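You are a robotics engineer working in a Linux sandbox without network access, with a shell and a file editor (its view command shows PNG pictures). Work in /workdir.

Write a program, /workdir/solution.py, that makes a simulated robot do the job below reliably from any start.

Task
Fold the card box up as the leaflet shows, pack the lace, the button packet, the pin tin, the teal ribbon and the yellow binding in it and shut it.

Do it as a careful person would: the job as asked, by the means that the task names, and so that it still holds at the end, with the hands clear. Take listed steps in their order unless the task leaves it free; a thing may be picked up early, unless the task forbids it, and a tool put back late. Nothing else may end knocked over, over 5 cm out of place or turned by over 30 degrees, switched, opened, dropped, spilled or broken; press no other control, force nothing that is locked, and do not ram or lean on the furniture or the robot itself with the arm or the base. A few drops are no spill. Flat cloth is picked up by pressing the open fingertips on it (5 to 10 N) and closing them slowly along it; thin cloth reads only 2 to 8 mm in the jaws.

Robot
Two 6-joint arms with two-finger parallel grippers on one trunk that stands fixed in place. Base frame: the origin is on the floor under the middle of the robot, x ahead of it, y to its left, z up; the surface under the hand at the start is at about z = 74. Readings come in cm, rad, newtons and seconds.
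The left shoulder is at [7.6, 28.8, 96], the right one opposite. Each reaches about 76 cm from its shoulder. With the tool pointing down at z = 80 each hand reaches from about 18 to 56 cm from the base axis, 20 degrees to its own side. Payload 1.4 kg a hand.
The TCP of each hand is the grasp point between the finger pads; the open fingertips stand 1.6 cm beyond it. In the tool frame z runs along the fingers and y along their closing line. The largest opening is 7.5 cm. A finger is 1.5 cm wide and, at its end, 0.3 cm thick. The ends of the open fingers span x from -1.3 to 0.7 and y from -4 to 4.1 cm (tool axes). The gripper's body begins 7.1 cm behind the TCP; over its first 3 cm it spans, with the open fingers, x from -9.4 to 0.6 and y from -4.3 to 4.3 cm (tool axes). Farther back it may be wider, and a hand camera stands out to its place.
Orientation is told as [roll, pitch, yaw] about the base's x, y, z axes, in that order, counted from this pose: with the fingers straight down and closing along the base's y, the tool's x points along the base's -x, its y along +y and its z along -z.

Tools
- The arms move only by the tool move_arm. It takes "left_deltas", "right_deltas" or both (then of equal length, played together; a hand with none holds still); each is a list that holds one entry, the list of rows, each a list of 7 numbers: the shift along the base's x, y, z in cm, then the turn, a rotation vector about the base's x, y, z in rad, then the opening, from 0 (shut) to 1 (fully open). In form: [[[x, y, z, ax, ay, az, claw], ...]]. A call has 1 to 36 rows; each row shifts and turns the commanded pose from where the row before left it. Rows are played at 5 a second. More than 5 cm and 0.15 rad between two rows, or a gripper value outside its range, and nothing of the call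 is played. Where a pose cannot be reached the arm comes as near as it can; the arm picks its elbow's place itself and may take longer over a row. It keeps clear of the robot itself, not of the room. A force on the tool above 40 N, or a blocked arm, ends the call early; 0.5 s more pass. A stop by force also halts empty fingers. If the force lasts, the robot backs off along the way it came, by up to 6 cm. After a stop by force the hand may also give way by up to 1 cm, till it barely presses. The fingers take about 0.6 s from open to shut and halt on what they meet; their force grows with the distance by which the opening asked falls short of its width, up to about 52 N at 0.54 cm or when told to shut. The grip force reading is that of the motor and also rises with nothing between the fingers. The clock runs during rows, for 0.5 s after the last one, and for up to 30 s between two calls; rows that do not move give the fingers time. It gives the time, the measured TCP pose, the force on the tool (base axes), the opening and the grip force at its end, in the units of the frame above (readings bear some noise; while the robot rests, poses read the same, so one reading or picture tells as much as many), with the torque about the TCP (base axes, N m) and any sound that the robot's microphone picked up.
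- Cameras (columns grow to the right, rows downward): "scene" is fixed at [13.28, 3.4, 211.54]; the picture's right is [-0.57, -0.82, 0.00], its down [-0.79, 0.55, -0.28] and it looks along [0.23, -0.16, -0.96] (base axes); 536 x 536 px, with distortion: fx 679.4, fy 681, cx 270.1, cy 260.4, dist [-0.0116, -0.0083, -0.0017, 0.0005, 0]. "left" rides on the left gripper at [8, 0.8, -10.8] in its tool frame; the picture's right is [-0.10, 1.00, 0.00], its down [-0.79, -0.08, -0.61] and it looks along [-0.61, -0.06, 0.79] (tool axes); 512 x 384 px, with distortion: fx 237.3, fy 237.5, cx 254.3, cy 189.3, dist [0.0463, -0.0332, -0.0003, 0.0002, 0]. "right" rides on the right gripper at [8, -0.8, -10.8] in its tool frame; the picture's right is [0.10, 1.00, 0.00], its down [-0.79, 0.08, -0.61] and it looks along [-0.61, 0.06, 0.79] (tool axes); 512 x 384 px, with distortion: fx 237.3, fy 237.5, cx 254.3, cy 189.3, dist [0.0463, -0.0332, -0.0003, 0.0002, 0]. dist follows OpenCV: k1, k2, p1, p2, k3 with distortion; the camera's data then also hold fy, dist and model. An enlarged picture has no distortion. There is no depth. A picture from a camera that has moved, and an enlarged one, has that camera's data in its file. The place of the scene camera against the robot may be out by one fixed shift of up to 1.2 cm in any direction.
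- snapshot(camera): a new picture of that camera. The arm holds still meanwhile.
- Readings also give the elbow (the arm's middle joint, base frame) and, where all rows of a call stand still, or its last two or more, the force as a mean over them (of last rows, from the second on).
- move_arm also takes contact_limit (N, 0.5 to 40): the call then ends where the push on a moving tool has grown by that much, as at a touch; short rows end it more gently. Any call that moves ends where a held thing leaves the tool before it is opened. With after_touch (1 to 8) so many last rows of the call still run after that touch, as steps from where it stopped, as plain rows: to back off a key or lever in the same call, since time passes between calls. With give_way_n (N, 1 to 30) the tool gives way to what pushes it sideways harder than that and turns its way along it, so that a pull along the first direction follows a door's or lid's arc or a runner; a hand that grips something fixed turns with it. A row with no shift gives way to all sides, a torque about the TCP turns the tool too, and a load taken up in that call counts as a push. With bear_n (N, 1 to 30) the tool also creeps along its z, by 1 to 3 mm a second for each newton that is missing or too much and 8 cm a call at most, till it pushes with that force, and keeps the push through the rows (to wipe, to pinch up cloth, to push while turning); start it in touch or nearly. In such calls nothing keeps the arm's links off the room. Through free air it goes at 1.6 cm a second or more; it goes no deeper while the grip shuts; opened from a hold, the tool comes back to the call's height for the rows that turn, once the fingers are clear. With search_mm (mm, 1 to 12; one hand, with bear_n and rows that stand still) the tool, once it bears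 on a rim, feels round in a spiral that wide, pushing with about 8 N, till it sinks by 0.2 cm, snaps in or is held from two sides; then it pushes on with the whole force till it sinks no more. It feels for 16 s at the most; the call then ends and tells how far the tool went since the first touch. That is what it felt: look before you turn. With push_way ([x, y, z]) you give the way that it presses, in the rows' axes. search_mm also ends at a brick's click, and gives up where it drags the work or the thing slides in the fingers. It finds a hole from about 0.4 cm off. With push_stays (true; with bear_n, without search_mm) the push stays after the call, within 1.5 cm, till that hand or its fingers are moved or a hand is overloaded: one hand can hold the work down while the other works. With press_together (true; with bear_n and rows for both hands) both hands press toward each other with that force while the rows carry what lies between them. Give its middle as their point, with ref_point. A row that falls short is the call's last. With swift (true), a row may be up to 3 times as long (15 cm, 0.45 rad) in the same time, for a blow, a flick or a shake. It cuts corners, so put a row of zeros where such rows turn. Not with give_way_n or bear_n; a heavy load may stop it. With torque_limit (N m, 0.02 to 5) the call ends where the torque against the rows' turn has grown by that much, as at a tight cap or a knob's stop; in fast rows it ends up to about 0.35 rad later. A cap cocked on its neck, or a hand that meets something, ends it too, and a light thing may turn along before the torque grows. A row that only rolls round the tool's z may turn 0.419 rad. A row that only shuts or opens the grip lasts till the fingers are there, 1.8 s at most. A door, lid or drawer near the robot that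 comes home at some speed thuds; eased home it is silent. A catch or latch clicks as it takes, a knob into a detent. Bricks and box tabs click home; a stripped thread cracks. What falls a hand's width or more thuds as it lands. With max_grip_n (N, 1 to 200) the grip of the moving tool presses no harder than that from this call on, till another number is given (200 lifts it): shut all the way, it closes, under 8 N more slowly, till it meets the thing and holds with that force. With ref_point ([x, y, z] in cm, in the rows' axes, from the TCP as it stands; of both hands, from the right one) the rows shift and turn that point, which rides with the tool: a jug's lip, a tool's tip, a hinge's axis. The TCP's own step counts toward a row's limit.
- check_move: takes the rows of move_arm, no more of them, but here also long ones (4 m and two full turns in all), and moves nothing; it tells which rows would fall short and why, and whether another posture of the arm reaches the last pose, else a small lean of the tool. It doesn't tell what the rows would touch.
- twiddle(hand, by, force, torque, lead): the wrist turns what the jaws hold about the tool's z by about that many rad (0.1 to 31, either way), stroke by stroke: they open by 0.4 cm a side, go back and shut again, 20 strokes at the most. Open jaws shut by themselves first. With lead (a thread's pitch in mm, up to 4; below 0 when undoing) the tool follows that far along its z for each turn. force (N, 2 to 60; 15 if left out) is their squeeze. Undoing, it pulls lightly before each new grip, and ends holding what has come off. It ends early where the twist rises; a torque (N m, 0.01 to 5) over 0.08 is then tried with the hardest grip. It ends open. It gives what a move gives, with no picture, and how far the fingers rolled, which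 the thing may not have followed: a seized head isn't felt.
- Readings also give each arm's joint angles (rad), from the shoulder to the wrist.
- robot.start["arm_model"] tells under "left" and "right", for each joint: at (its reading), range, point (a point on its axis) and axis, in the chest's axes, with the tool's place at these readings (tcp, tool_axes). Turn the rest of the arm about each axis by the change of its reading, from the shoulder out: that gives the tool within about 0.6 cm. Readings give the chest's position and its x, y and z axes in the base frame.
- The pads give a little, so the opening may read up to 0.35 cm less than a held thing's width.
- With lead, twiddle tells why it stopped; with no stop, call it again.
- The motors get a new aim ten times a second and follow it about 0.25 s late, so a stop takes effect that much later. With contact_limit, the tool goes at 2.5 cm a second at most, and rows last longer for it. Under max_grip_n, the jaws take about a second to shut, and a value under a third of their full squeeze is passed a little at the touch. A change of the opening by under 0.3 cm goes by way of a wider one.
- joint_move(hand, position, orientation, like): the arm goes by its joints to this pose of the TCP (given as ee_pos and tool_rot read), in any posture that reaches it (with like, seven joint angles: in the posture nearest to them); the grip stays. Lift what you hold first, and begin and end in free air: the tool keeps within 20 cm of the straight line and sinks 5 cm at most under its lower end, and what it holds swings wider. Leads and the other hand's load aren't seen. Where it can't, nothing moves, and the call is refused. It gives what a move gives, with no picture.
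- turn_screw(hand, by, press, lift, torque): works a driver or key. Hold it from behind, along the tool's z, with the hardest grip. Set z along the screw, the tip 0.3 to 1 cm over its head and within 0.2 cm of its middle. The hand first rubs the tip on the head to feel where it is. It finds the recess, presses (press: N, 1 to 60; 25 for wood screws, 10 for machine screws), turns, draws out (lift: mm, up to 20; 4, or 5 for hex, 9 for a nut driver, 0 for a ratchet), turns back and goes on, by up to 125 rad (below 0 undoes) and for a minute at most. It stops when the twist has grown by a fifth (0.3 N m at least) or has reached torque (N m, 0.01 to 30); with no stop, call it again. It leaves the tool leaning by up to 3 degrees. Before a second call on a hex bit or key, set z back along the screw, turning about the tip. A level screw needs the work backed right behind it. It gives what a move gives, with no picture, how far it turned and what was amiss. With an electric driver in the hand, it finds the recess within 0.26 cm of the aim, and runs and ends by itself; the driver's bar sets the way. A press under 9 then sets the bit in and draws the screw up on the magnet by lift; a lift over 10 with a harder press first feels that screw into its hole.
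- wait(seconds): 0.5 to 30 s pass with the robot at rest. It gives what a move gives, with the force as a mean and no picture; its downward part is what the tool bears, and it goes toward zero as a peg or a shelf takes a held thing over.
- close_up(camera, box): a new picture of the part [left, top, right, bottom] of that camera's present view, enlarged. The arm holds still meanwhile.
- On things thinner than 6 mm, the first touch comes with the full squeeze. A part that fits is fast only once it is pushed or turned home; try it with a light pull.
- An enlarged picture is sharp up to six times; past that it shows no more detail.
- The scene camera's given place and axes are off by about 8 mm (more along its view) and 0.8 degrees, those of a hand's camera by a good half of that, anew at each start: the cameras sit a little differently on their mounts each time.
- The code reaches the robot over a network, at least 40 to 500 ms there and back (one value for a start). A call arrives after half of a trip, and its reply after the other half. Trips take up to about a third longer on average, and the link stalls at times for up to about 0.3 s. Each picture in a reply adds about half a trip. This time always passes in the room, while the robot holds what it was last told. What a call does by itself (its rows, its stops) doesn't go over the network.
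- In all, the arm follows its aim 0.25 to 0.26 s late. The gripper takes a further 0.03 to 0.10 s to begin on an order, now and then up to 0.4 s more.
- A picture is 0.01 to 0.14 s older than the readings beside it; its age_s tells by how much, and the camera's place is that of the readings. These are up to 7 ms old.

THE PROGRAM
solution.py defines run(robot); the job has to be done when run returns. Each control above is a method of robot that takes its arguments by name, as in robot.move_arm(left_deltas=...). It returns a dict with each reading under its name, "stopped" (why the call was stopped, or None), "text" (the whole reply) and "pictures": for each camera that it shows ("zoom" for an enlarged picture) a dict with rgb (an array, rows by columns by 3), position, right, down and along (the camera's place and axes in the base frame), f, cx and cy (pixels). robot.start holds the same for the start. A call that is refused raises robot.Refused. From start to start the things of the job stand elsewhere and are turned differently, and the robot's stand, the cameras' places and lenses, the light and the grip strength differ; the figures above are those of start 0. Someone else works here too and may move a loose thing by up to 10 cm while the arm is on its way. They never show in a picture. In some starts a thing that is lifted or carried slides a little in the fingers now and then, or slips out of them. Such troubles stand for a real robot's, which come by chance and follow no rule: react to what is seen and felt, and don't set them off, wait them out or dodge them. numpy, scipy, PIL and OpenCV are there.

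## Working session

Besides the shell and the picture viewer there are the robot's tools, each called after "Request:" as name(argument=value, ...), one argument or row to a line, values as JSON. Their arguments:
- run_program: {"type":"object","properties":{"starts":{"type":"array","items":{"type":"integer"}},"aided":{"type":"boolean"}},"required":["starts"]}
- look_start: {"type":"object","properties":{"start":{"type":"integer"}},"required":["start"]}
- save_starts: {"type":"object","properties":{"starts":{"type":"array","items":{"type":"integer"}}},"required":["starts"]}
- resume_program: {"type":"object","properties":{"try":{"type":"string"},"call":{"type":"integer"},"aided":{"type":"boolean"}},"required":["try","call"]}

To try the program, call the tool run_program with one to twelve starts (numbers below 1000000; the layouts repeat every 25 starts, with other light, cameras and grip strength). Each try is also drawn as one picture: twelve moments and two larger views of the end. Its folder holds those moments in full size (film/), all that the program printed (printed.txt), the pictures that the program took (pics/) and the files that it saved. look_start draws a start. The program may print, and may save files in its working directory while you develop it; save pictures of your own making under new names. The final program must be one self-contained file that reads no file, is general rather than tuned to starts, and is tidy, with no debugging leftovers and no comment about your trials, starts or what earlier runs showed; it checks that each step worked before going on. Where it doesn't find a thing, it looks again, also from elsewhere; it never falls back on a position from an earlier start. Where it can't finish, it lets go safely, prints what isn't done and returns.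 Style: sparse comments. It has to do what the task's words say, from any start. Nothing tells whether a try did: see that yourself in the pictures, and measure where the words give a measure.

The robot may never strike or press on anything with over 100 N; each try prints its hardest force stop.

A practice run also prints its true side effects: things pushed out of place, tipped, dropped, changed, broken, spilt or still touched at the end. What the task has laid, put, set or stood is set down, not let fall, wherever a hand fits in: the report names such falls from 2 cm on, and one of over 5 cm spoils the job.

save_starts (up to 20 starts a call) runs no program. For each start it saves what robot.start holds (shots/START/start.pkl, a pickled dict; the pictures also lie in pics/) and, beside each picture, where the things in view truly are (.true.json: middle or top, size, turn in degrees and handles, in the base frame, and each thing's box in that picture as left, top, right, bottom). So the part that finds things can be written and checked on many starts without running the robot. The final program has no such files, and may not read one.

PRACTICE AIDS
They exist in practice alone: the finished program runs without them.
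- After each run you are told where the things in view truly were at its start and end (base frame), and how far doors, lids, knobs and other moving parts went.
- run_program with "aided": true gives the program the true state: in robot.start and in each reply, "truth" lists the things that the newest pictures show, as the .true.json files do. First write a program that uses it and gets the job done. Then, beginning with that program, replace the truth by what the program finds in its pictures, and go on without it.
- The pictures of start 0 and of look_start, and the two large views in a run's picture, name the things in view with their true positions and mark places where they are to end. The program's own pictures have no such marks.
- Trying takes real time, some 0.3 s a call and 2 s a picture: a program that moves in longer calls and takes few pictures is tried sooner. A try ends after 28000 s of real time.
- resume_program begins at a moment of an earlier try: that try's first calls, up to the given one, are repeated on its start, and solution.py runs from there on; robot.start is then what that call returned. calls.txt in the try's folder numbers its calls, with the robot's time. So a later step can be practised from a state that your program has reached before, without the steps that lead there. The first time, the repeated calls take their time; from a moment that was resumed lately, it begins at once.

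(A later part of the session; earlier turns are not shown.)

Request:
run_program(
  starts=[0],
)

```text
start 0: the program ran to its end; ended at 2 s after 19 calls; force stops 0; side effects: none; picture: runs/003_start0/film.png
truly, at the start (base frame, cm): card box middle [48.7, -11.3, 74.1], turned 39.0 degrees; lace middle [51.1, 27.0, 74.9], turned 42.0 degrees; card box inside top [48.6, -11.2, 74.3], turned 39.0 degrees; button packet middle [61.8, 9.2, 74.9], turned -35.0 degrees; pin tin middle [64.5, -29.8, 74.9], turned 90.0 degrees; teal ribbon middle [36.5, -30.5, 74.9], turned 99.0 degrees; yellow binding middle [51.0, -45.5, 74.9], turned -67.0 degrees; card box lid middle [35.8, 4.8, 74.1], turned to -0.0 degrees (shut 90.0, open 0.0); card box lid flap middle [29.8, 12.3, 74.1], turned to 0.0 degrees (shut 90.0, open 0.0); card box left lid wing middle [27.4, -1.6, 74.1], turned to 0.0 degrees (shut 90.0, open 0.0); card box right lid wing middle [43.8, 11.6, 74.1], turned to 0.0 degrees (shut 90.0, open 0.0); card box left side middle [39.6, -18.6, 74.1], turned to 0.0 degrees (shut 90.0, open 0.0); card box back wall middle [42.1, -3.1, 74.1], turned to -0.0 degrees (shut 90.0, open 0.0); card box left back ear middle [33.1, -10.3, 74.1], turned to 0.0 degrees (shut 90.0, open 0.0); card box left front ear middle [46.4, -26.9, 74.1], turned to -0.0 degrees (shut 90.0, open 0.0); card box right back ear middle [51.1, 4.1, 74.1], turned to 0.0 degrees (shut 90.0, open 0.0)
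truly, at the end (base frame, cm): card box middle [48.7, -11.3, 74.1], turned 39.0 degrees; lace middle [51.1, 27.0, 74.9], turned 42.0 degrees; card box inside top [48.6, -11.2, 74.3], turned 39.0 degrees; button packet middle [61.8, 9.2, 74.9], turned -35.0 degrees; pin tin middle [64.5, -29.8, 74.9], turned 90.0 degrees; teal ribbon middle [36.5, -30.5, 74.9], turned 99.0 degrees; yellow binding middle [51.0, -45.5, 74.9], turned -67.0 degrees; card box lid middle [35.8, 4.8, 74.1], turned to -0.0 degrees (shut 90.0, open 0.0); card box lid flap middle [29.8, 12.3, 74.1], turned to 0.0 degrees (shut 90.0, open 0.0); card box left lid wing middle [27.4, -1.6, 74.1], turned to 0.0 degrees (shut 90.0, open 0.0); card box right lid wing middle [43.8, 11.6, 74.1], turned to 0.0 degrees (shut 90.0, open 0.0); card box left side middle [39.6, -18.6, 74.1], turned to 0.0 degrees (shut 90.0, open 0.0); card box back wall middle [42.1, -3.1, 74.1], turned to -0.0 degrees (shut 90.0, open 0.0); card box left back ear middle [33.1, -10.3, 74.1], turned to 0.0 degrees (shut 90.0, open 0.0); card box left front ear middle [46.4, -26.9, 74.1], turned to -0.0 degrees (shut 90.0, open 0.0); card box right back ear middle [51.1, 4.1, 74.1], turned to 0.0 degrees (shut 90.0, open 0.0)
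truly, parts that move: card box lid turns from 90 (shut) to 0 (open) degrees: -0 at the start, -0 to -0 on the way, -0 at the end; card box lid flap turns from 90 (shut) to 0 (open) degrees: 0 at the start, 0 to 0 on the way, 0 at the end; card box left lid wing turns from 90 (shut) to 0 (open) degrees: 0 at the start, 0 to 0 on the way, 0 at the end; card box right lid wing turns from 90 (shut) to 0 (open) degrees: 0 at the start, 0 to 0 on the way, 0 at the end; card box left side turns from 90 (shut) to 0 (open) degrees: 0 at the start, 0 to 0 on the way, 0 at the end; card box back wall turns from 90 (shut) to 0 (open) degrees: -0 at the start, -0 to -0 on the way, -0 at the end; card box left back ear turns from 90 (shut) to 0 (open) degrees: 0 at the start, 0 to 0 on the way, 0 at the end; card box left front ear turns from 90 (shut) to 0 (open) degrees: -0 at the start, -0 to -0 on the way, -0 at the end
```

View /tmp/all.png

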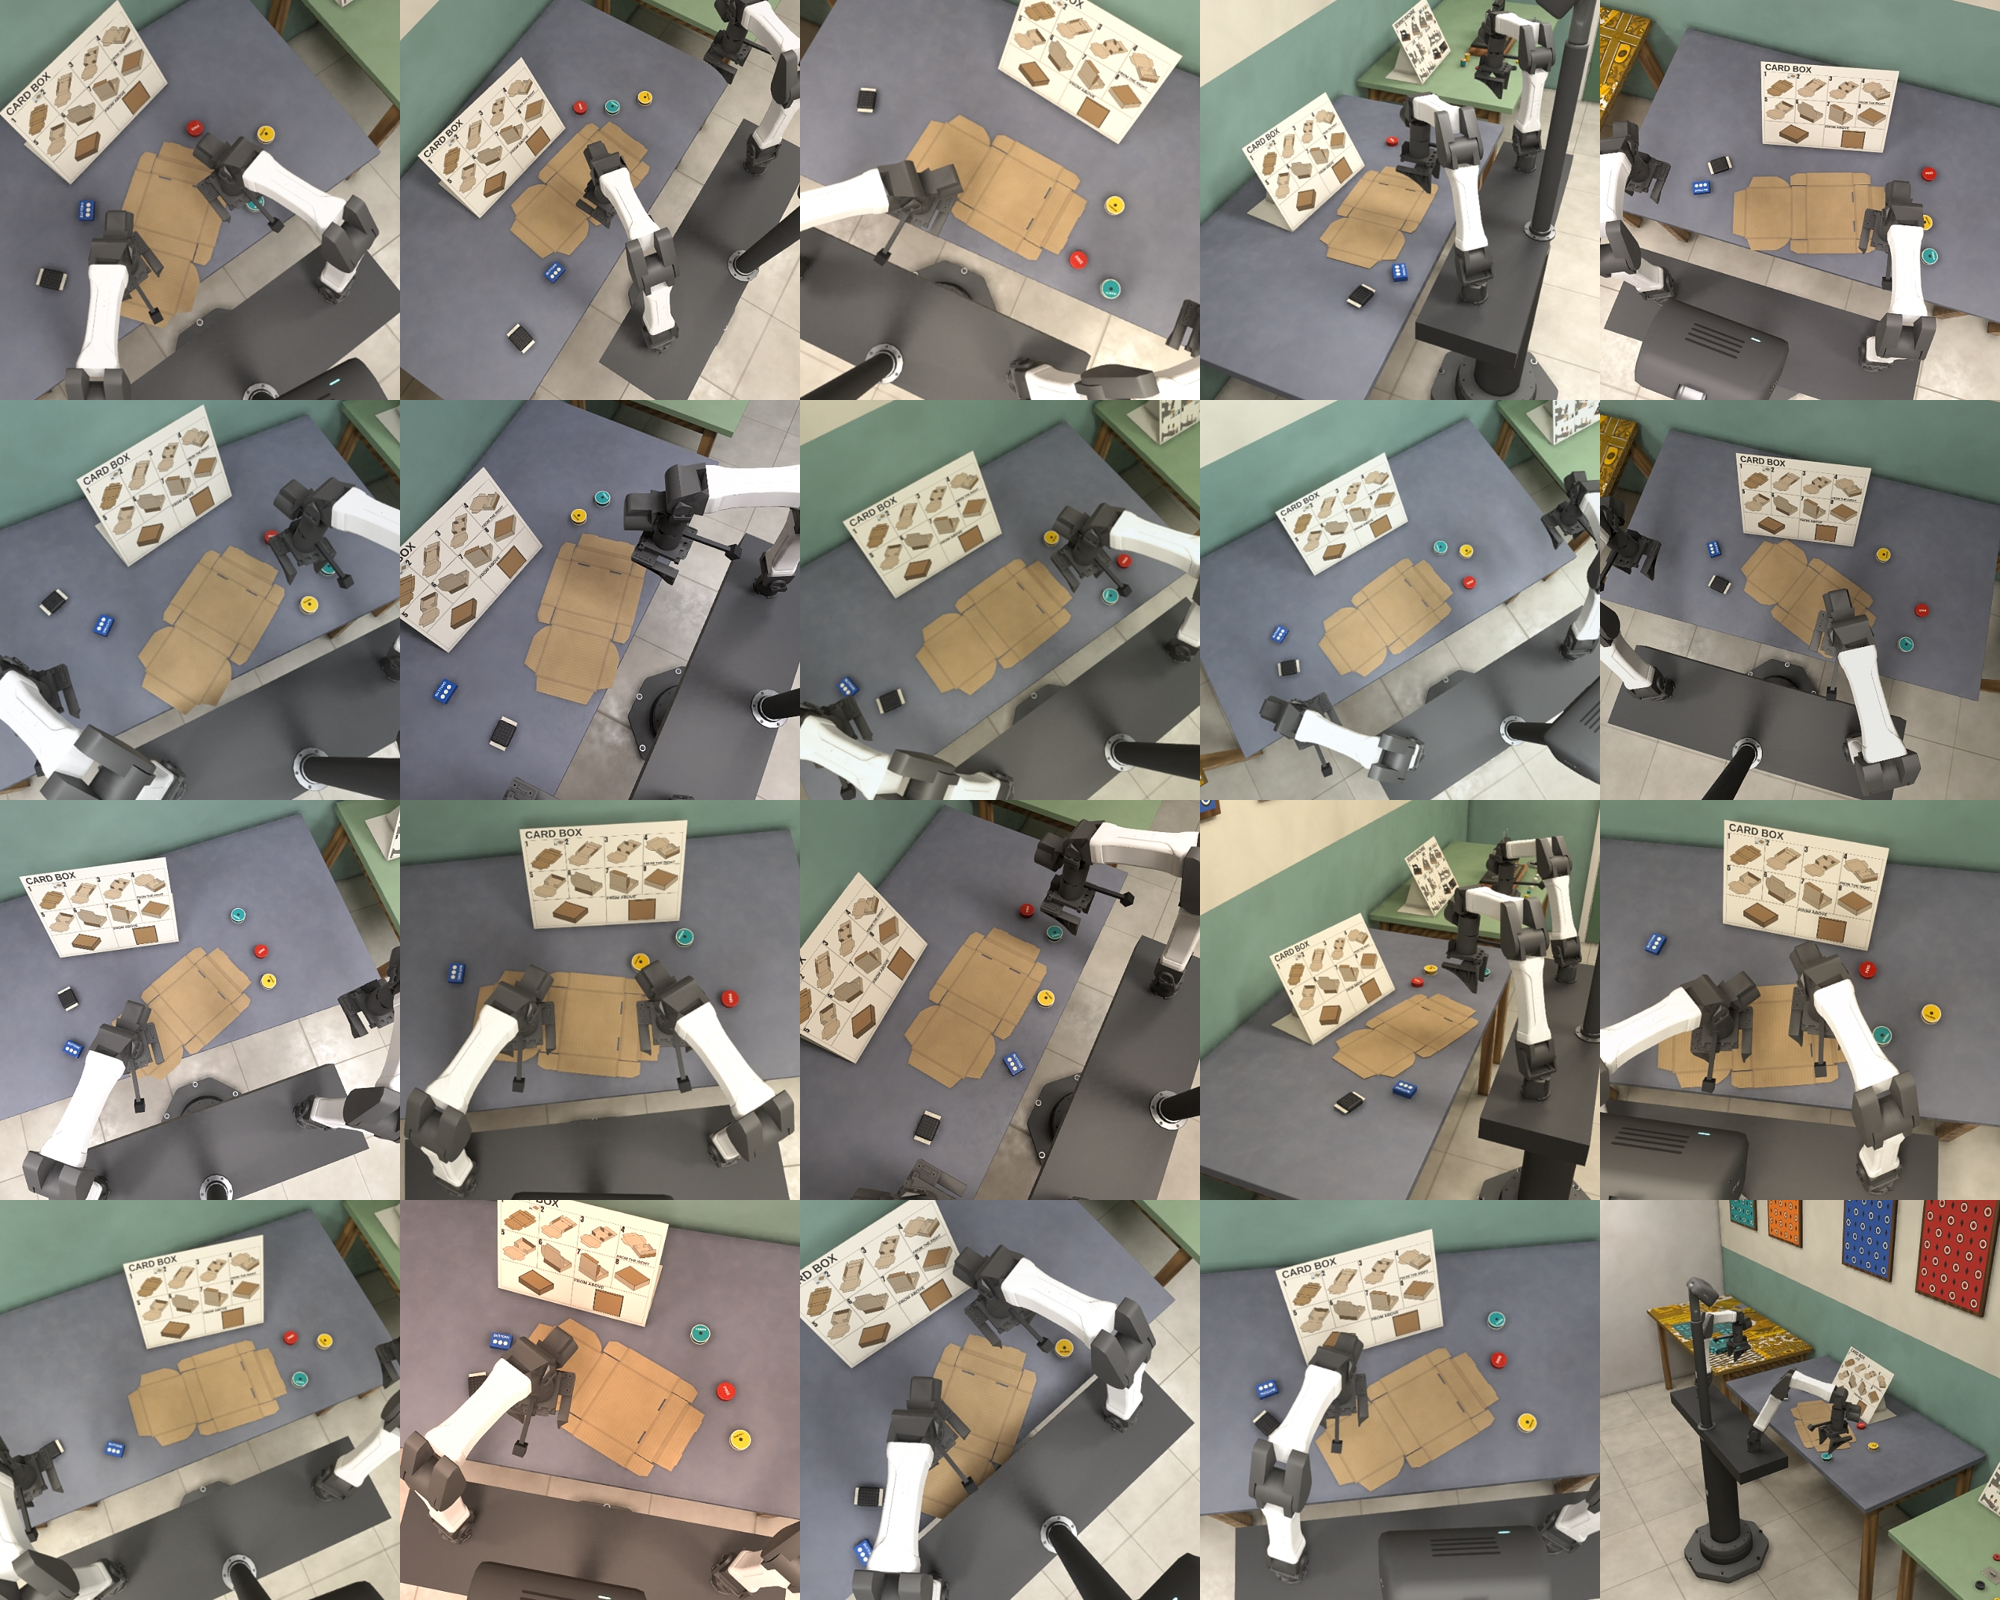

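```bash
cd /workdir; mkdir -p dev; cat > dev/leaf.py <<'EOF'
import json, numpy as np, cv2, glob
def load(p):
    j=json.load(open(p+'.json')); im=cv2.imread(p+'.png'); return j,im
j0,im0=load('runs/002_start0/pics/001_zoom')
print(j0)
def K(j):
    R=np.array([j['right'],j['down'],j['along']])
    return np.array([[j['f'],0,j['cx']],[0,j.get('fy',j['f']),j['cy']],[0,0,1]])@R
src=np.float32([[0,335],[352,2],[502,250],[205,548]])
Wd,Ht=2100,1500
H0=cv2.getPerspectiveTransform(src,np.float32([[0,0],[Wd,0],[Wd,Ht],[0,Ht]]))
acc=np.zeros((Ht,Wd,3));w=np.zeros((Ht,Wd,1))+1e-6
for p in sorted(glob.glob('runs/003_start0/pics/*zoom.png')):
    j,im=load(p[:-4])
    H=H0@K(j0)@np.linalg.inv(K(j))
    a=cv2.warpPerspective(im,H,(Wd,Ht),flags=cv2.INTER_CUBIC)
    m=np.zeros(im.shape[:2],np.float32);m[5:-5,5:-5]=1
    m=cv2.distanceTransform(m.astype(np.uint8),cv2.DIST_L2,3)**4
    m=cv2.warpPerspective(m,H,(Wd,Ht))[...,None]
    acc+=a*m;w+=m
cv2.imwrite('/tmp/leaf.png',(acc/w).astype(np.uint8))
EOF
python3 dev/leaf.py
```

```text
{'position': [13.28, 3.4, 211.54], 'right': [-0.5722, -0.8201, 0.0], 'down': [-0.787, 0.549, -0.2814], 'along': [0.2308, -0.161, -0.9596], 'f': 1510.5, 'cx': 602.8, 'cy': 579.8, 'age_s': 0.042}
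```

View /tmp/leaf.png

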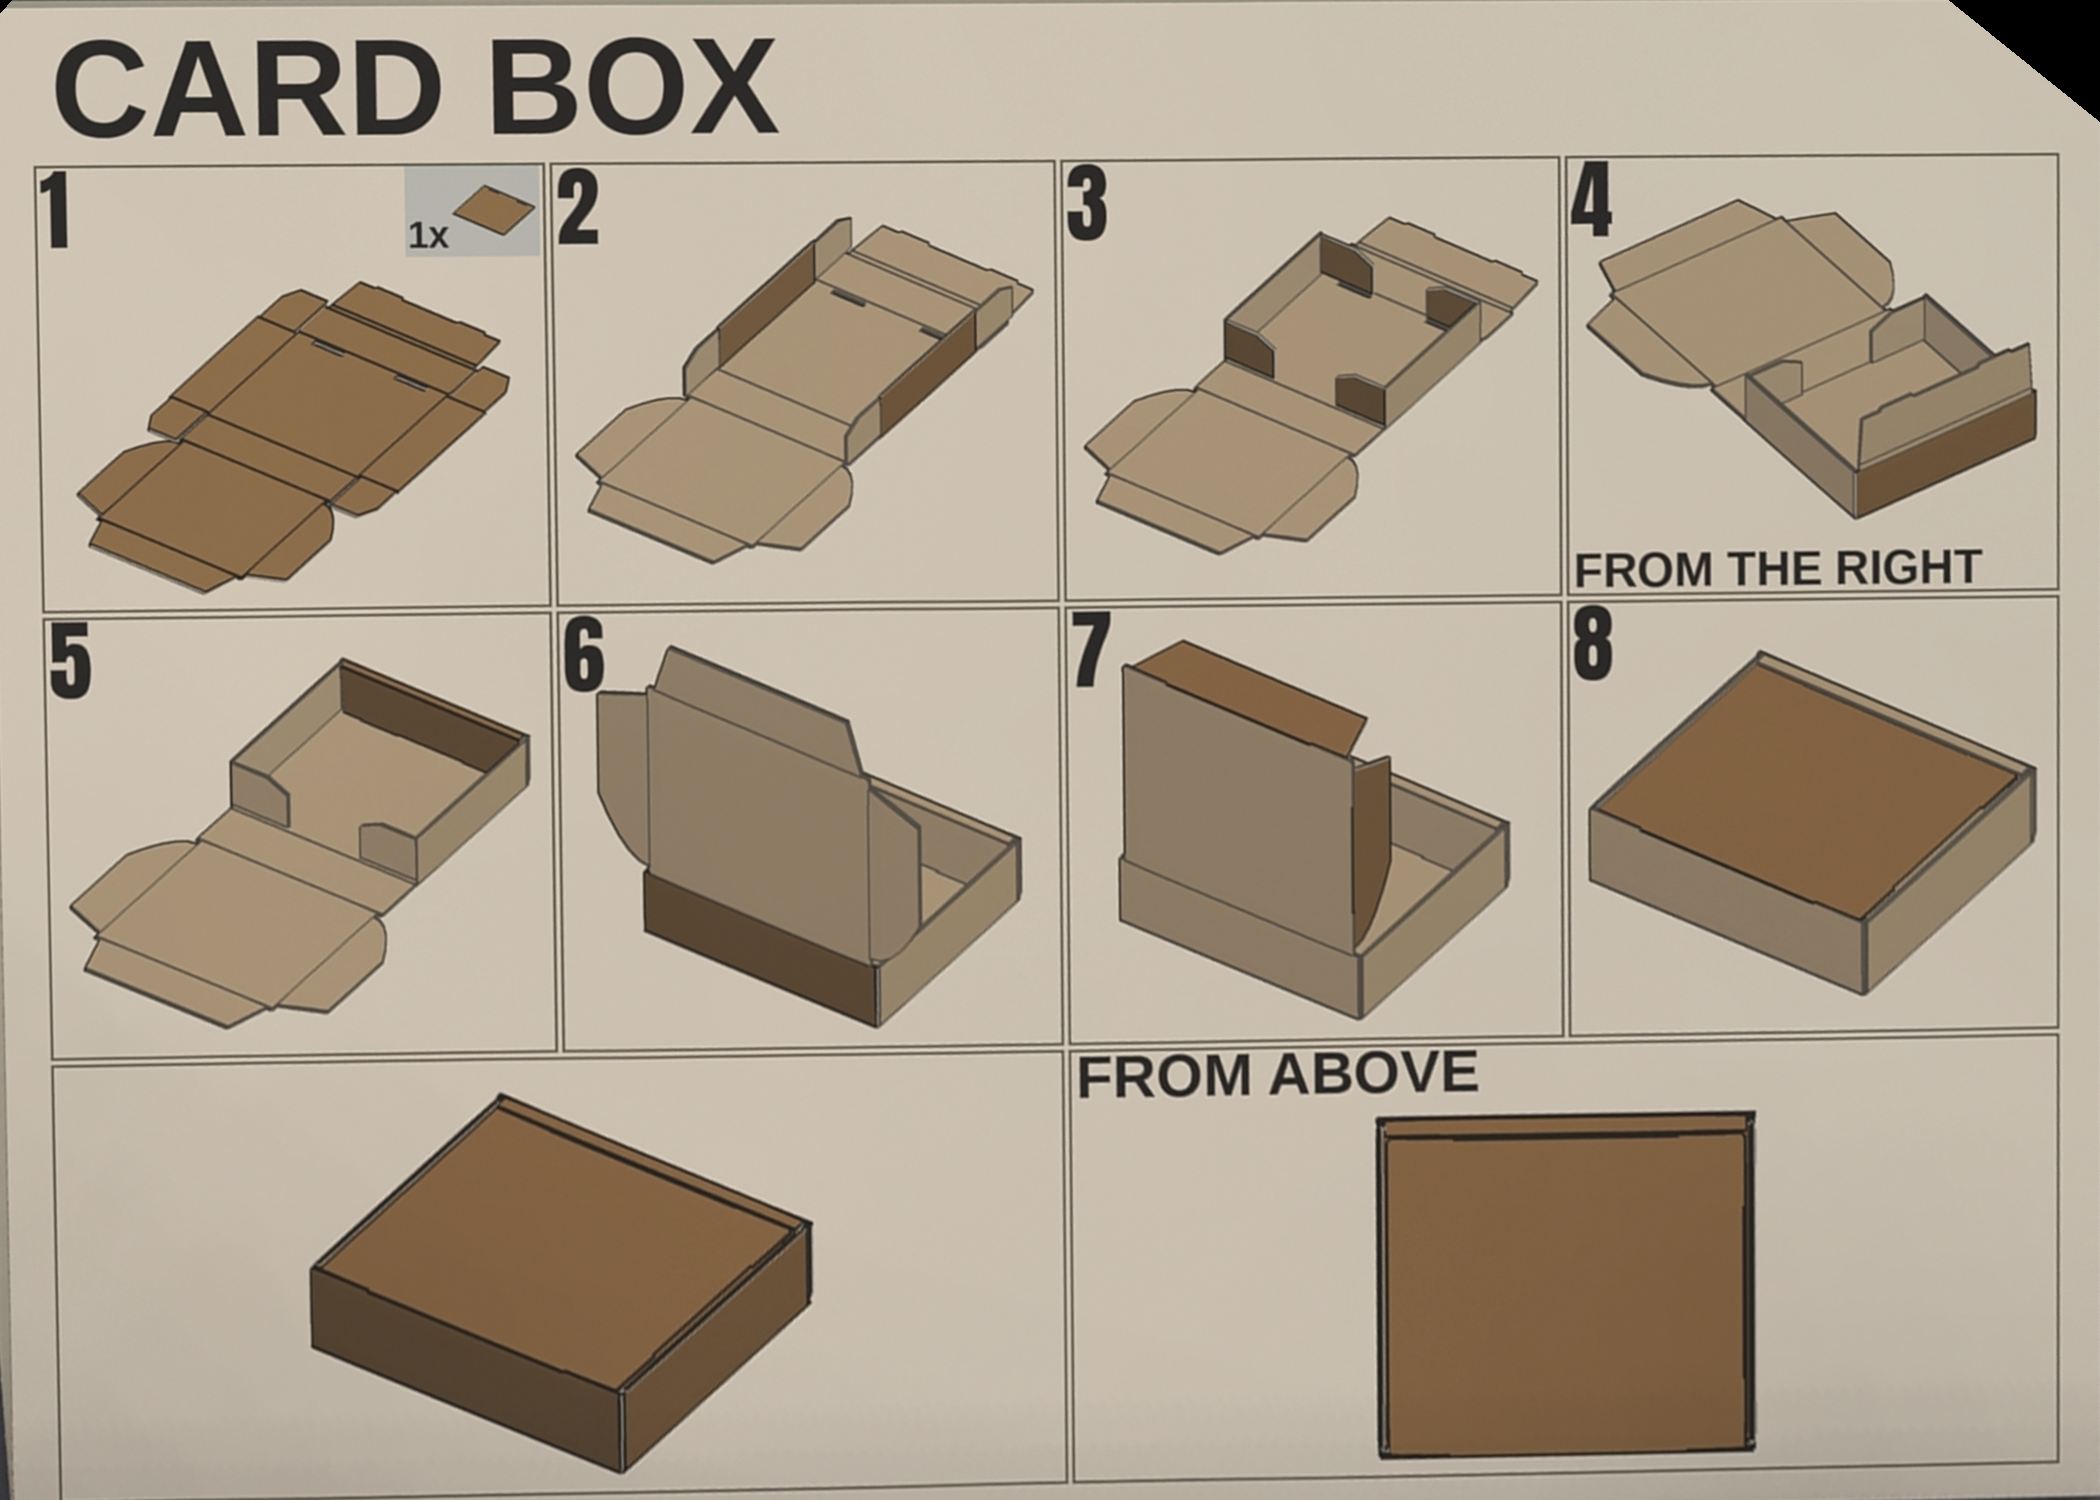

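```bash
cd /workdir; cat > dev/geo.py <<'EOF'
import pickle, json, numpy as np, collections
acc=collections.defaultdict(list)
for s in range(20):
    t={}
    for c in ['scene','left','right']:
        for th in json.load(open(f'shots/{s}/pics/000_{c}.true.json'))['things']: t[th['name']]=th
    b=t['card box']; a=np.radians(b['yaw'])
    if 'card box lid' in t:
        d=np.array(t['card box lid']['centre'])-b['centre']; a=np.arctan2(d[1],d[0])-np.pi/2
    R=np.array([[np.cos(a),-np.sin(a),0],[np.sin(a),np.cos(a),0],[0,0,1]])
    for n,th in t.items():
        if not n.startswith('card box '): continue
        for k in ['centre','pivot','top']:
            if k in th: acc[n,k].append(R.T@(np.array(th[k])-b['centre']))
        if 'handles' in th:
            for i,h in enumerate(th['handles']): acc[n,'h%d'%i].append(R.T@(np.array(h)-b['centre']))
        if 'axis' in th: acc[n,'axis'].append(R.T@np.array(th['axis'])); acc[n,'so'].append(th['shut_open']+[th['now']])
for k in sorted(acc): print(k,len(acc[k]),np.round(np.mean(acc[k],0),2),np.round(np.std(acc[k],0),2))
EOF
python3 dev/geo.py
cat > dev/rect.py <<'EOF'
import json, numpy as np, cv2
j=json.load(open('runs/002_start0/pics/008_zoom.json')); im=cv2.imread('runs/002_start0/pics/008_zoom.png')
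a=np.radians(38.7); c=np.array([48.7,-11.3,74.3]); S=25
u,v=np.meshgrid(np.arange(-18,18,1/S),np.arange(36,-22,-1/S))
P=c+u[...,None]*np.array([np.cos(a),np.sin(a),0])+v[...,None]*np.array([-np.sin(a),np.cos(a),0])-j['position']
z=P@j['along']; x=j['f']*(P@j['right'])/z+j['cx']; y=j['f']*(P@j['down'])/z+j['cy']
o=cv2.remap(im,x.astype('f'),y.astype('f'),cv2.INTER_CUBIC)
for g in range(-15,16,5): cv2.line(o,((g+18)*S,0),((g+18)*S,10),(0,255,255)); cv2.putText(o,str(g),((g+18)*S,25),0,.5,(0,255,255))
for g in range(-20,36,5): cv2.line(o,(0,(36-g)*S),(10,(36-g)*S),(0,255,255)); cv2.putText(o,str(g),(12,(36-g)*S),0,.5,(0,255,255))
cv2.imwrite('/tmp/rect.png',o)
EOF
python3 dev/rect.py
```

```text
('card box back wall', 'axis') 16 [ 1. -0.  0.] [0. 0. 0.]
('card box back wall', 'centre') 16 [ 0.   10.55  0.  ] [0.04 0.05 0.  ]
('card box back wall', 'pivot') 16 [-0.01  8.15  0.  ] [0.05 0.04 0.  ]
('card box back wall', 'so') 16 [90.  0.  0.] [0. 0. 0.]
('card box front wall', 'axis') 16 [-1. -0.  0.] [0. 0. 0.]
('card box front wall', 'centre') 16 [  0.02 -10.59   0.  ] [0.08 0.04 0.  ]
('card box front wall', 'pivot') 16 [ 0.01 -8.17  0.  ] [0.04 0.05 0.  ]
('card box front wall', 'so') 16 [90.  0.  0.] [0. 0. 0.]
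('card box inner wall', 'axis') 11 [-1. -0.  0.] [0. 0. 0.]
('card box inner wall', 'centre') 11 [ 1.000e-02 -1.601e+01  0.000e+00] [0.08 0.04 0.  ]
('card box inner wall', 'h0') 11 [  0.04 -17.59   0.  ] [0.08 0.04 0.  ]
('card box inner wall', 'pivot') 11 [  0.02 -13.63   0.  ] [0.09 0.04 0.  ]
('card box inner wall', 'so') 11 [90.  0.  0.] [0. 0. 0.]
('card box inside', 'top') 20 [0.   0.16 0.2 ] [0.04 0.05 0.  ]
('card box left back ear', 'axis') 18 [1. 0. 0.] [0. 0. 0.]
('card box left back ear', 'centre') 18 [-11.55  10.5    0.  ] [0.05 0.05 0.  ]
('card box left back ear', 'h0') 18 [-10.58  12.56   0.  ] [0.04 0.05 0.  ]
('card box left back ear', 'pivot') 18 [-11.63   7.79   0.  ] [0.03 0.05 0.  ]
('card box left back ear', 'so') 18 [90.  0.  0.] [0. 0. 0.]
('card box left front ear', 'axis') 17 [-1. -0.  0.] [0. 0. 0.]
('card box left front ear', 'centre') 17 [-11.54 -10.73   0.  ] [0.07 0.05 0.  ]
('card box left front ear', 'h0') 17 [-10.58 -13.04   0.  ] [0.07 0.04 0.  ]
('card box left front ear', 'pivot') 17 [-11.61  -7.83   0.  ] [0.04 0.05 0.  ]
('card box left front ear', 'so') 17 [90.  0.  0.] [0. 0. 0.]
('card box left lid wing', 'axis') 14 [-0.  1.  0.] [0. 0. 0.]
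('card box left lid wing', 'centre') 14 [-10.56  20.93   0.  ] [0.04 0.04 0.  ]
('card box left lid wing', 'h0') 14 [-11.92  22.02   0.  ] [0.04 0.04 0.  ]
('card box left lid wing', 'pivot') 14 [-8.71 20.64  0.  ] [0.04 0.04 0.  ]
('card box left lid wing', 'so') 14 [90.  0.  0.] [0. 0. 0.]
('card box left side', 'axis') 16 [-0.  1.  0.] [0. 0. 0.]
('card box left side', 'centre') 16 [-1.157e+01 -1.000e-02  0.000e+00] [0.04 0.05 0.  ]
('card box left side', 'pivot') 16 [-9.17 -0.    0.  ] [0.03 0.04 0.  ]
('card box left side', 'so') 16 [90.  0.  0.] [0. 0. 0.]
('card box lid', 'axis') 12 [ 1. -0.  0.] [0. 0. 0.]
('card box lid', 'centre') 12 [ 0.   20.62  0.  ] [0.   0.02 0.  ]
('card box lid', 'pivot') 12 [-1.000e-02  1.296e+01  0.000e+00] [0.04 0.05 0.  ]
('card box lid', 'so') 12 [90.  0.  0.] [0. 0. 0.]
('card box lid flap', 'axis') 15 [1. 0. 0.] [0. 0. 0.]
('card box lid flap', 'centre') 15 [-0.05 30.23  0.  ] [0.09 0.04 0.  ]
('card box lid flap', 'h0') 15 [-3.000e-02  3.146e+01  0.000e+00] [0.09 0.05 0.  ]
('card box lid flap', 'pivot') 15 [-0.03 28.25  0.  ] [0.07 0.03 0.  ]
('card box lid flap', 'so') 15 [90.  0.  0.] [0. 0. 0.]
('card box right back ear', 'axis') 7 [ 1. -0.  0.] [0. 0. 0.]
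('card box right back ear', 'centre') 7 [11.53 10.53  0.  ] [0.04 0.04 0.  ]
('card box right back ear', 'h0') 7 [11.1  12.56  0.  ] [0.03 0.05 0.  ]
('card box right back ear', 'pivot') 7 [11.65  7.84  0.  ] [0.04 0.06 0.  ]
('card box right back ear', 'so') 7 [90.  0.  0.] [0. 0. 0.]
('card box right front ear', 'axis') 5 [-1. -0.  0.] [0.   0.01 0.  ]
('card box right front ear', 'centre') 5 [ 11.59 -10.73   0.  ] [0.05 0.09 0.  ]
('card box right front ear', 'h0') 5 [ 11.15 -12.99   0.  ] [0.08 0.08 0.  ]
('card box right front ear', 'pivot') 5 [11.62 -7.82  0.  ] [0.06 0.09 0.  ]
('card box right front ear', 'so') 5 [90.  0.  0.] [0. 0. 0.]
('card box right lid wing', 'axis') 4 [-0. -1.  0.] [0. 0. 0.]
('card box right lid wing', 'centre') 4 [10.52 20.95  0.  ] [0.05 0.05 0.  ]
('card box right lid wing', 'h0') 4 [11.88 22.05  0.  ] [0.04 0.04 0.  ]
('card box right lid wing', 'pivot') 4 [ 8.68 20.62  0.  ] [0.02 0.05 0.  ]
('card box right lid wing', 'so') 4 [90.  0.  0.] [0. 0. 0.]
('card box right side', 'axis') 4 [-0. -1.  0.] [0.01 0.   0.  ]
('card box right side', 'centre') 4 [1.16e+01 1.00e-02 0.00e+00] [0.04 0.08 0.  ]
('card box right side', 'pivot') 4 [ 9.17 -0.    0.  ] [0.06 0.08 0.  ]
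('card box right side', 'so') 4 [90.  0.  0.] [0. 0. 0.]
('card box wall top', 'axis') 12 [-1. -0.  0.] [0. 0. 0.]
('card box wall top', 'centre') 12 [ 1.000e-02 -1.332e+01  0.000e+00] [0.08 0.03 0.  ]
('card box wall top', 'pivot') 12 [  0.02 -12.96   0.  ] [0.07 0.05 0.  ]
('card box wall top', 'so') 12 [90.  0.  0.] [0. 0. 0.]
```

View /tmp/rect.png

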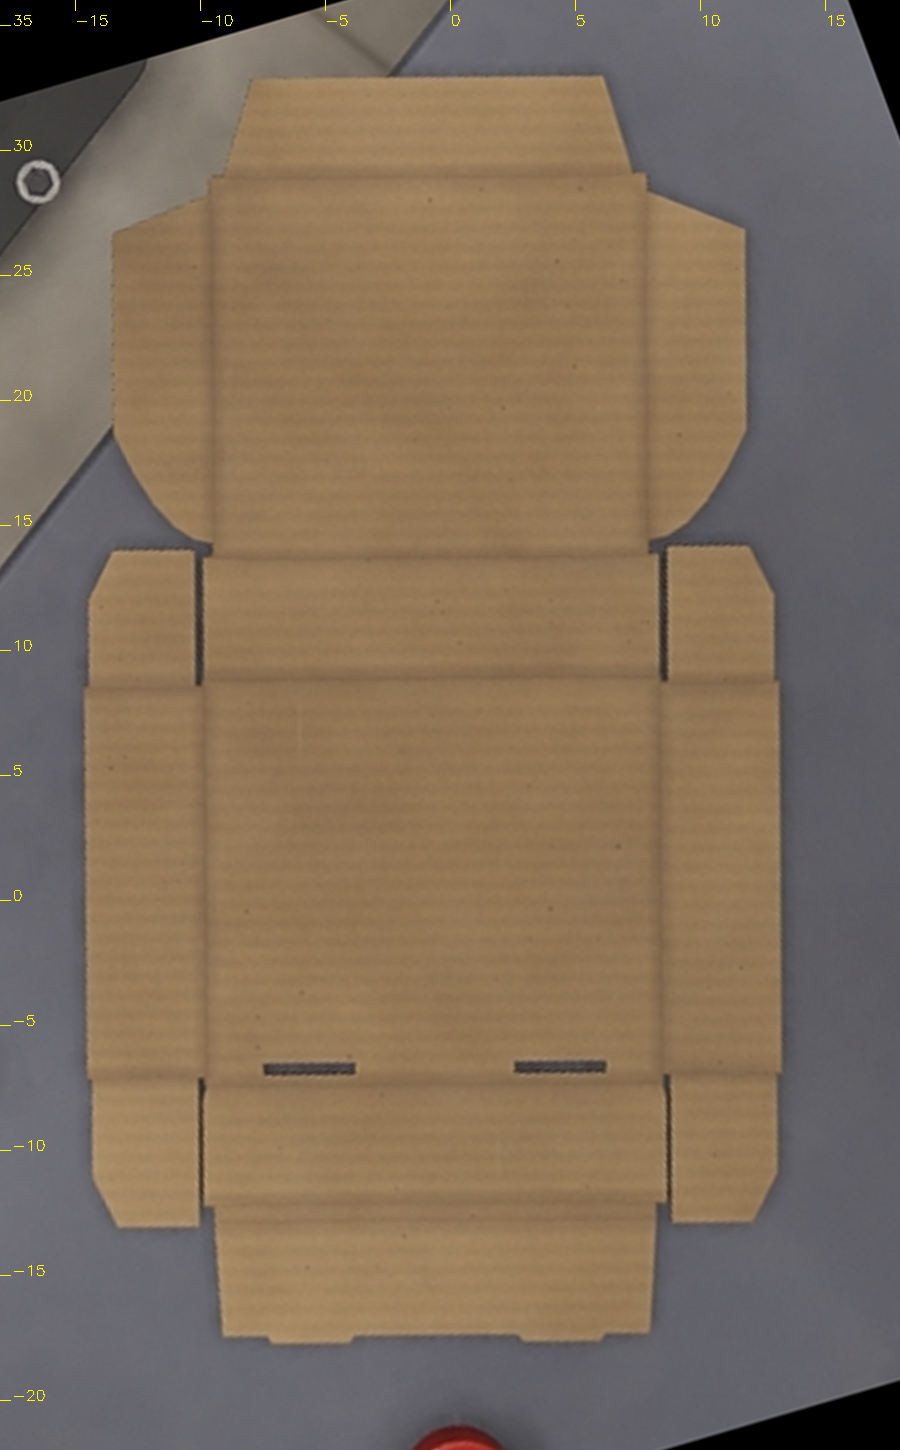

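```bash
cd /workdir; pip list 2>/dev/null | head -30; cat > solution.py <<'EOF'
import numpy as np, time, os
from scipy.spatial.transform import Rotation as Rot
def show(tag,r):
    print(tag,r['clock'],r['stopped'],r['left_ee_pos'],r['left_tool_rot'],r['left_wrist_force'],'|',r['right_ee_pos'],r['right_tool_rot'],r['right_wrist_force'],r['right_gripper_width'],list(r['pictures']))
def proj(pic,p):
    d=np.array(p)-pic['position']; z=d@pic['along']
    return np.array([pic['f']*(d@pic['right'])/z+pic['cx'],pic['f']*(d@pic['down'])/z+pic['cy']])
def zoom(robot,p,w):
    c=proj(robot.start['pictures']['scene'],p)
    return robot.close_up(camera='scene',box=[int(c[0]-w),int(c[1]-w),int(c[0]+w),int(c[1]+w)])
def run(robot):
    print(os.getcwd(), os.listdir('.'))
    show('start',robot.start)
    r=robot.move_arm(left_deltas=[[[0,3,0,0,0,0,1]]*10]); show('L',r); print(r['text']); print(r.keys())
    for i in range(3):
        r=robot.move_arm(right_deltas=[[[0,0,0,0,0,0,1]]*2]); show('0',r)
    r=robot.move_arm(right_deltas=[[[2,0,0,0,0,0,1]]*5]); show('+10x',r)
    r=robot.move_arm(right_deltas=[[[-2,0,0,0,0,0,1]]*5]); show('-10x',r)
    r=robot.move_arm(right_deltas=[[[2,0,0,0,0,0,1]]*5]); show('+10x',r)
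    for i in range(4):
        r=robot.move_arm(right_deltas=[[[0,0,-0.2,0,0,0,1]]*1]); show('-.2z',r)
    for i in range(4):
        r=robot.move_arm(right_deltas=[[[0,0,0.2,0,0,0,1]]*1]); show('+.2z',r)
    r=robot.move_arm(right_deltas=[[[0.5,1.2,0.3,np.pi/2/14,0,0,1]]*14]); show('roll',r)
    p=np.array(r['right_ee_pos'])
    zoom(robot,p+[0,-7,0],80); zoom(robot,p+[0,-3,0],40)
    r=robot.move_arm(right_deltas=[[[0,0,0,0,0,0,0]]*4]); show('shut',r)
    zoom(robot,p+[0,-7,0],80); zoom(robot,p+[0,-3,0],40)
    robot.snapshot(camera='right')
    r=robot.move_arm(right_deltas=[[[0,0,0,0,-np.pi/2/14,0,0]]*14]); show('spin',r)
    p=np.array(r['right_ee_pos'])
    zoom(robot,p+[0,-7,0],80); zoom(robot,p+[0,-3,0],40)
    r=robot.move_arm(right_deltas=[[[0,0,0,0,0,0,1]]*4]); show('open',r)
    zoom(robot,p+[0,-7,0],80); zoom(robot,p+[0,-3,0],40)
    robot.snapshot(camera='right')
    print(robot.check_move(right_deltas=[[[50,0,0,0,0,0,1]]])['text'])
EOF
```

```text
(no output)
```

Request:
run_program(
  starts=[11],
  aided=true,
)

```text
start 11: the program ran to its end; ended at 30 s after 30 calls; force stops 0; side effects: none; picture: runs/004_start11/film.png
truly, at the start (base frame, cm): card box middle [42.6, -3.2, 74.1], turned -12.0 degrees; lace middle [34.0, 29.6, 74.9], turned 5.0 degrees; card box inside top [42.6, -3.0, 74.3], turned -12.0 degrees; button packet middle [60.7, 33.1, 74.9], turned 170.0 degrees; pin tin middle [45.1, -41.3, 74.9], turned -178.0 degrees; teal ribbon middle [64.5, -31.7, 74.9], turned -36.0 degrees; yellow binding middle [58.2, -18.4, 74.9], turned -37.0 degrees; card box left back ear middle [33.4, 9.5, 74.1], turned to 0.0 degrees (shut 90.0, open 0.0); card box left lid wing middle [36.5, 19.5, 74.1], turned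 to 0.0 degrees (shut 90.0, open 0.0); card box left side middle [31.3, -0.8, 74.1], turned to 0.0 degrees (shut 90.0, open 0.0); card box back wall middle [44.7, 7.2, 74.1], turned to -0.0 degrees (shut 90.0, open 0.0); card box lid middle [46.8, 17.0, 74.1], turned to 0.0 degrees (shut 90.0, open 0.0); card box left front ear middle [29.1, -11.3, 74.1], turned to -0.0 degrees (shut 90.0, open 0.0); card box inner wall middle [39.3, -18.9, 74.1], turned to 0.0 degrees (shut 90.0, open 0.0); card box wall top middle [39.9, -16.2, 74.1], turned to -0.0 degrees (shut 90.0, open 0.0); card box front wall middle [40.4, -13.5, 74.1], turned to -0.0 degrees (shut 90.0, open 0.0)
truly, at the end (base frame, cm): card box middle [42.6, -3.2, 74.1], turned -12.0 degrees; lace middle [34.0, 29.6, 74.9], turned 5.0 degrees; card box inside top [42.6, -3.0, 74.3], turned -12.0 degrees; button packet middle [60.7, 33.1, 74.9], turned 170.0 degrees; pin tin middle [45.1, -41.3, 74.9], turned -178.0 degrees; teal ribbon middle [64.5, -31.7, 74.9], turned -36.0 degrees; yellow binding middle [58.2, -18.4, 74.9], turned -37.0 degrees; card box left lid wing middle [36.5, 19.5, 74.1], turned to 0.0 degrees (shut 90.0, open 0.0); card box lid flap middle [48.8, 26.4, 74.1], turned to 0.0 degrees (shut 90.0, open 0.0); card box back wall middle [44.7, 7.2, 74.1], turned to -0.0 degrees (shut 90.0, open 0.0); card box left side middle [31.3, -0.8, 74.1], turned to 0.0 degrees (shut 90.0, open 0.0); card box front wall middle [40.4, -13.5, 74.1], turned to -0.0 degrees (shut 90.0, open 0.0); card box right side middle [53.9, -5.6, 74.1], turned to 0.0 degrees (shut 90.0, open 0.0); card box left back ear middle [33.4, 9.5, 74.1], turned to 0.0 degrees (shut 90.0, open 0.0); card box wall top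 middle [39.9, -16.2, 74.1], turned to -0.0 degrees (shut 90.0, open 0.0); card box right back ear middle [56.0, 4.7, 74.1], turned to 0.0 degrees (shut 90.0, open 0.0)
truly, parts that move: card box left back ear turns from 90 (shut) to 0 (open) degrees: 0 at the start, 0 to 0 on the way, 0 at the end; card box left lid wing turns from 90 (shut) to 0 (open) degrees: 0 at the start, 0 to 0 on the way, 0 at the end; card box left side turns from 90 (shut) to 0 (open) degrees: 0 at the start, 0 to 0 on the way, 0 at the end; card box back wall turns from 90 (shut) to 0 (open) degrees: -0 at the start, -0 to -0 on the way, -0 at the end; card box lid turns from 90 (shut) to 0 (open) degrees: 0 at the start, 0 to 0 on the way, 0 at the end; card box left front ear turns from 90 (shut) to 0 (open) degrees: -0 at the start, -0 to -0 on the way, -0 at the end; card box inner wall turns from 90 (shut) to 0 (open) degrees: 0 at the start, 0 to 0 on the way, 0 at the end; card box wall top turns from 90 (shut) to 0 (open) degrees: -0 at the start, -0 to -0 on the way, -0 at the end
] 7.48 []
0 5.7 None [31.42, 41.46, 97.73] [0.009, 0.002, 0.0] [-0.7, 0.2, -0.2] | [27.69, -18.72, 102.24] [-0.003, 0.002, 0.0] [0.3, 0.1, -0.5] 7.48 []
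+10x 7.2 None [31.42, 41.46, 97.73] [0.007, 0.002, 0.0] [-1.8, 0.7, -1.1] | [34.68, -18.55, 102.09] [-0.004, -0.002, -0.002] [-0.8, -1.0, -0.9] 7.48 []
-10x 8.8 None [31.42, 41.46, 97.73] [0.007, 0.002, 0.0] [-0.3, -0.5, 0.1] | [24.85, -18.59, 102.21] [-0.004, 0.0, 0.0] [2.3, 0.6, 1.5] 7.48 []
+10x 10.4 None [31.42, 41.46, 97.74] [0.007, 0.002, 0.0] [0.1, -0.1, -0.8] | [34.58, -18.65, 101.95] [-0.004, -0.002, -0.002] [-3.6, -1.0, -2.5] 7.48 []
-.2z 11.3 None [31.42, 41.46, 97.74] [0.007, 0.002, 0.0] [0.2, 0.0, -0.7] | [34.66, -18.6, 101.87] [-0.004, -0.004, -0.002] [-1.2, -0.4, -0.1] 7.48 []
-.2z 12.1 None [31.42, 41.46, 97.74] [0.007, 0.002, 0.0] [-1.4, -0.2, 0.0] | [34.65, -18.61, 101.64] [-0.004, 0.0, 0.0] [0.5, 0.5, 0.2] 7.48 []
-.2z 12.9 None [31.42, 41.46, 97.74] [0.007, 0.0, 0.0] [-1.1, -0.1, -0.8] | [34.67, -18.62, 101.39] [-0.005, 0.001, 0.0] [0.9, 1.1, 0.9] 7.48 []
-.2z 13.8 None [31.43, 41.46, 97.74] [0.007, 0.0, 0.0] [-0.7, -0.2, -0.9] | [34.63, -18.68, 101.13] [-0.005, 0.003, 0.0] [0.2, 0.3, 0.1] 7.48 []
+.2z 14.6 None [31.43, 41.46, 97.74] [0.007, 0.0, 0.0] [-0.8, 0.1, -1.1] | [34.56, -18.68, 101.2] [-0.007, 0.007, 0.0] [0.1, -0.3, 0.0] 7.48 []
+.2z 15.5 None [31.43, 41.46, 97.74] [0.007, 0.0, 0.0] [-0.5, -0.5, -0.1] | [34.56, -18.61, 101.55] [-0.005, 0.002, 0.002] [0.7, -0.5, 0.7] 7.48 []
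+.2z 16.3 None [31.43, 41.46, 97.74] [0.007, 0.0, 0.0] [-0.7, -1.0, -0.3] | [34.68, -18.63, 101.89] [-0.004, -0.002, 0.0] [-1.3, -0.1, -0.1] 7.48 []
+.2z 17.1 None [31.43, 41.45, 97.74] [0.007, 0.0, 0.0] [-1.1, -0.6, -0.5] | [34.61, -18.71, 101.96] [-0.005, 0.0, -0.002] [-3.7, -0.8, -1.8] 7.48 []
roll 20.6 None [31.42, 41.47, 97.74] [0.007, 0.0, 0.0] [-0.4, 0.0, -0.5] | [41.77, -1.91, 106.5] [1.567, -0.005, -0.014] [3.0, 0.2, 0.6] 7.48 []
shut 23.0 None [31.43, 41.46, 97.74] [0.007, 0.0, 0.0] [0.1, 1.0, 0.5] | [41.67, -1.93, 106.42] [1.571, 0.0, -0.007] [0.7, -0.7, 0.9] 0.0 []
spin 27.2 None [31.44, 41.46, 97.74] [0.007, 0.0, 0.0] [-0.2, 0.1, -0.7] | [41.77, -1.94, 106.25] [2.84, -1.569, -1.271] [1.3, 0.3, -1.4] 0.0 []
open 29.5 None [31.44, 41.46, 97.74] [0.007, 0.0, 0.0] [-1.0, -0.3, -0.7] | [41.74, -1.87, 106.23] [2.648, -1.569, -1.077] [0.9, 0.1, -0.6] 7.51 []
right hand would fall short: row 1 (row 1: the arm is stretched; short by 27.7 cm and 0.0 rad; no clear posture reaches the last pose from here)
```

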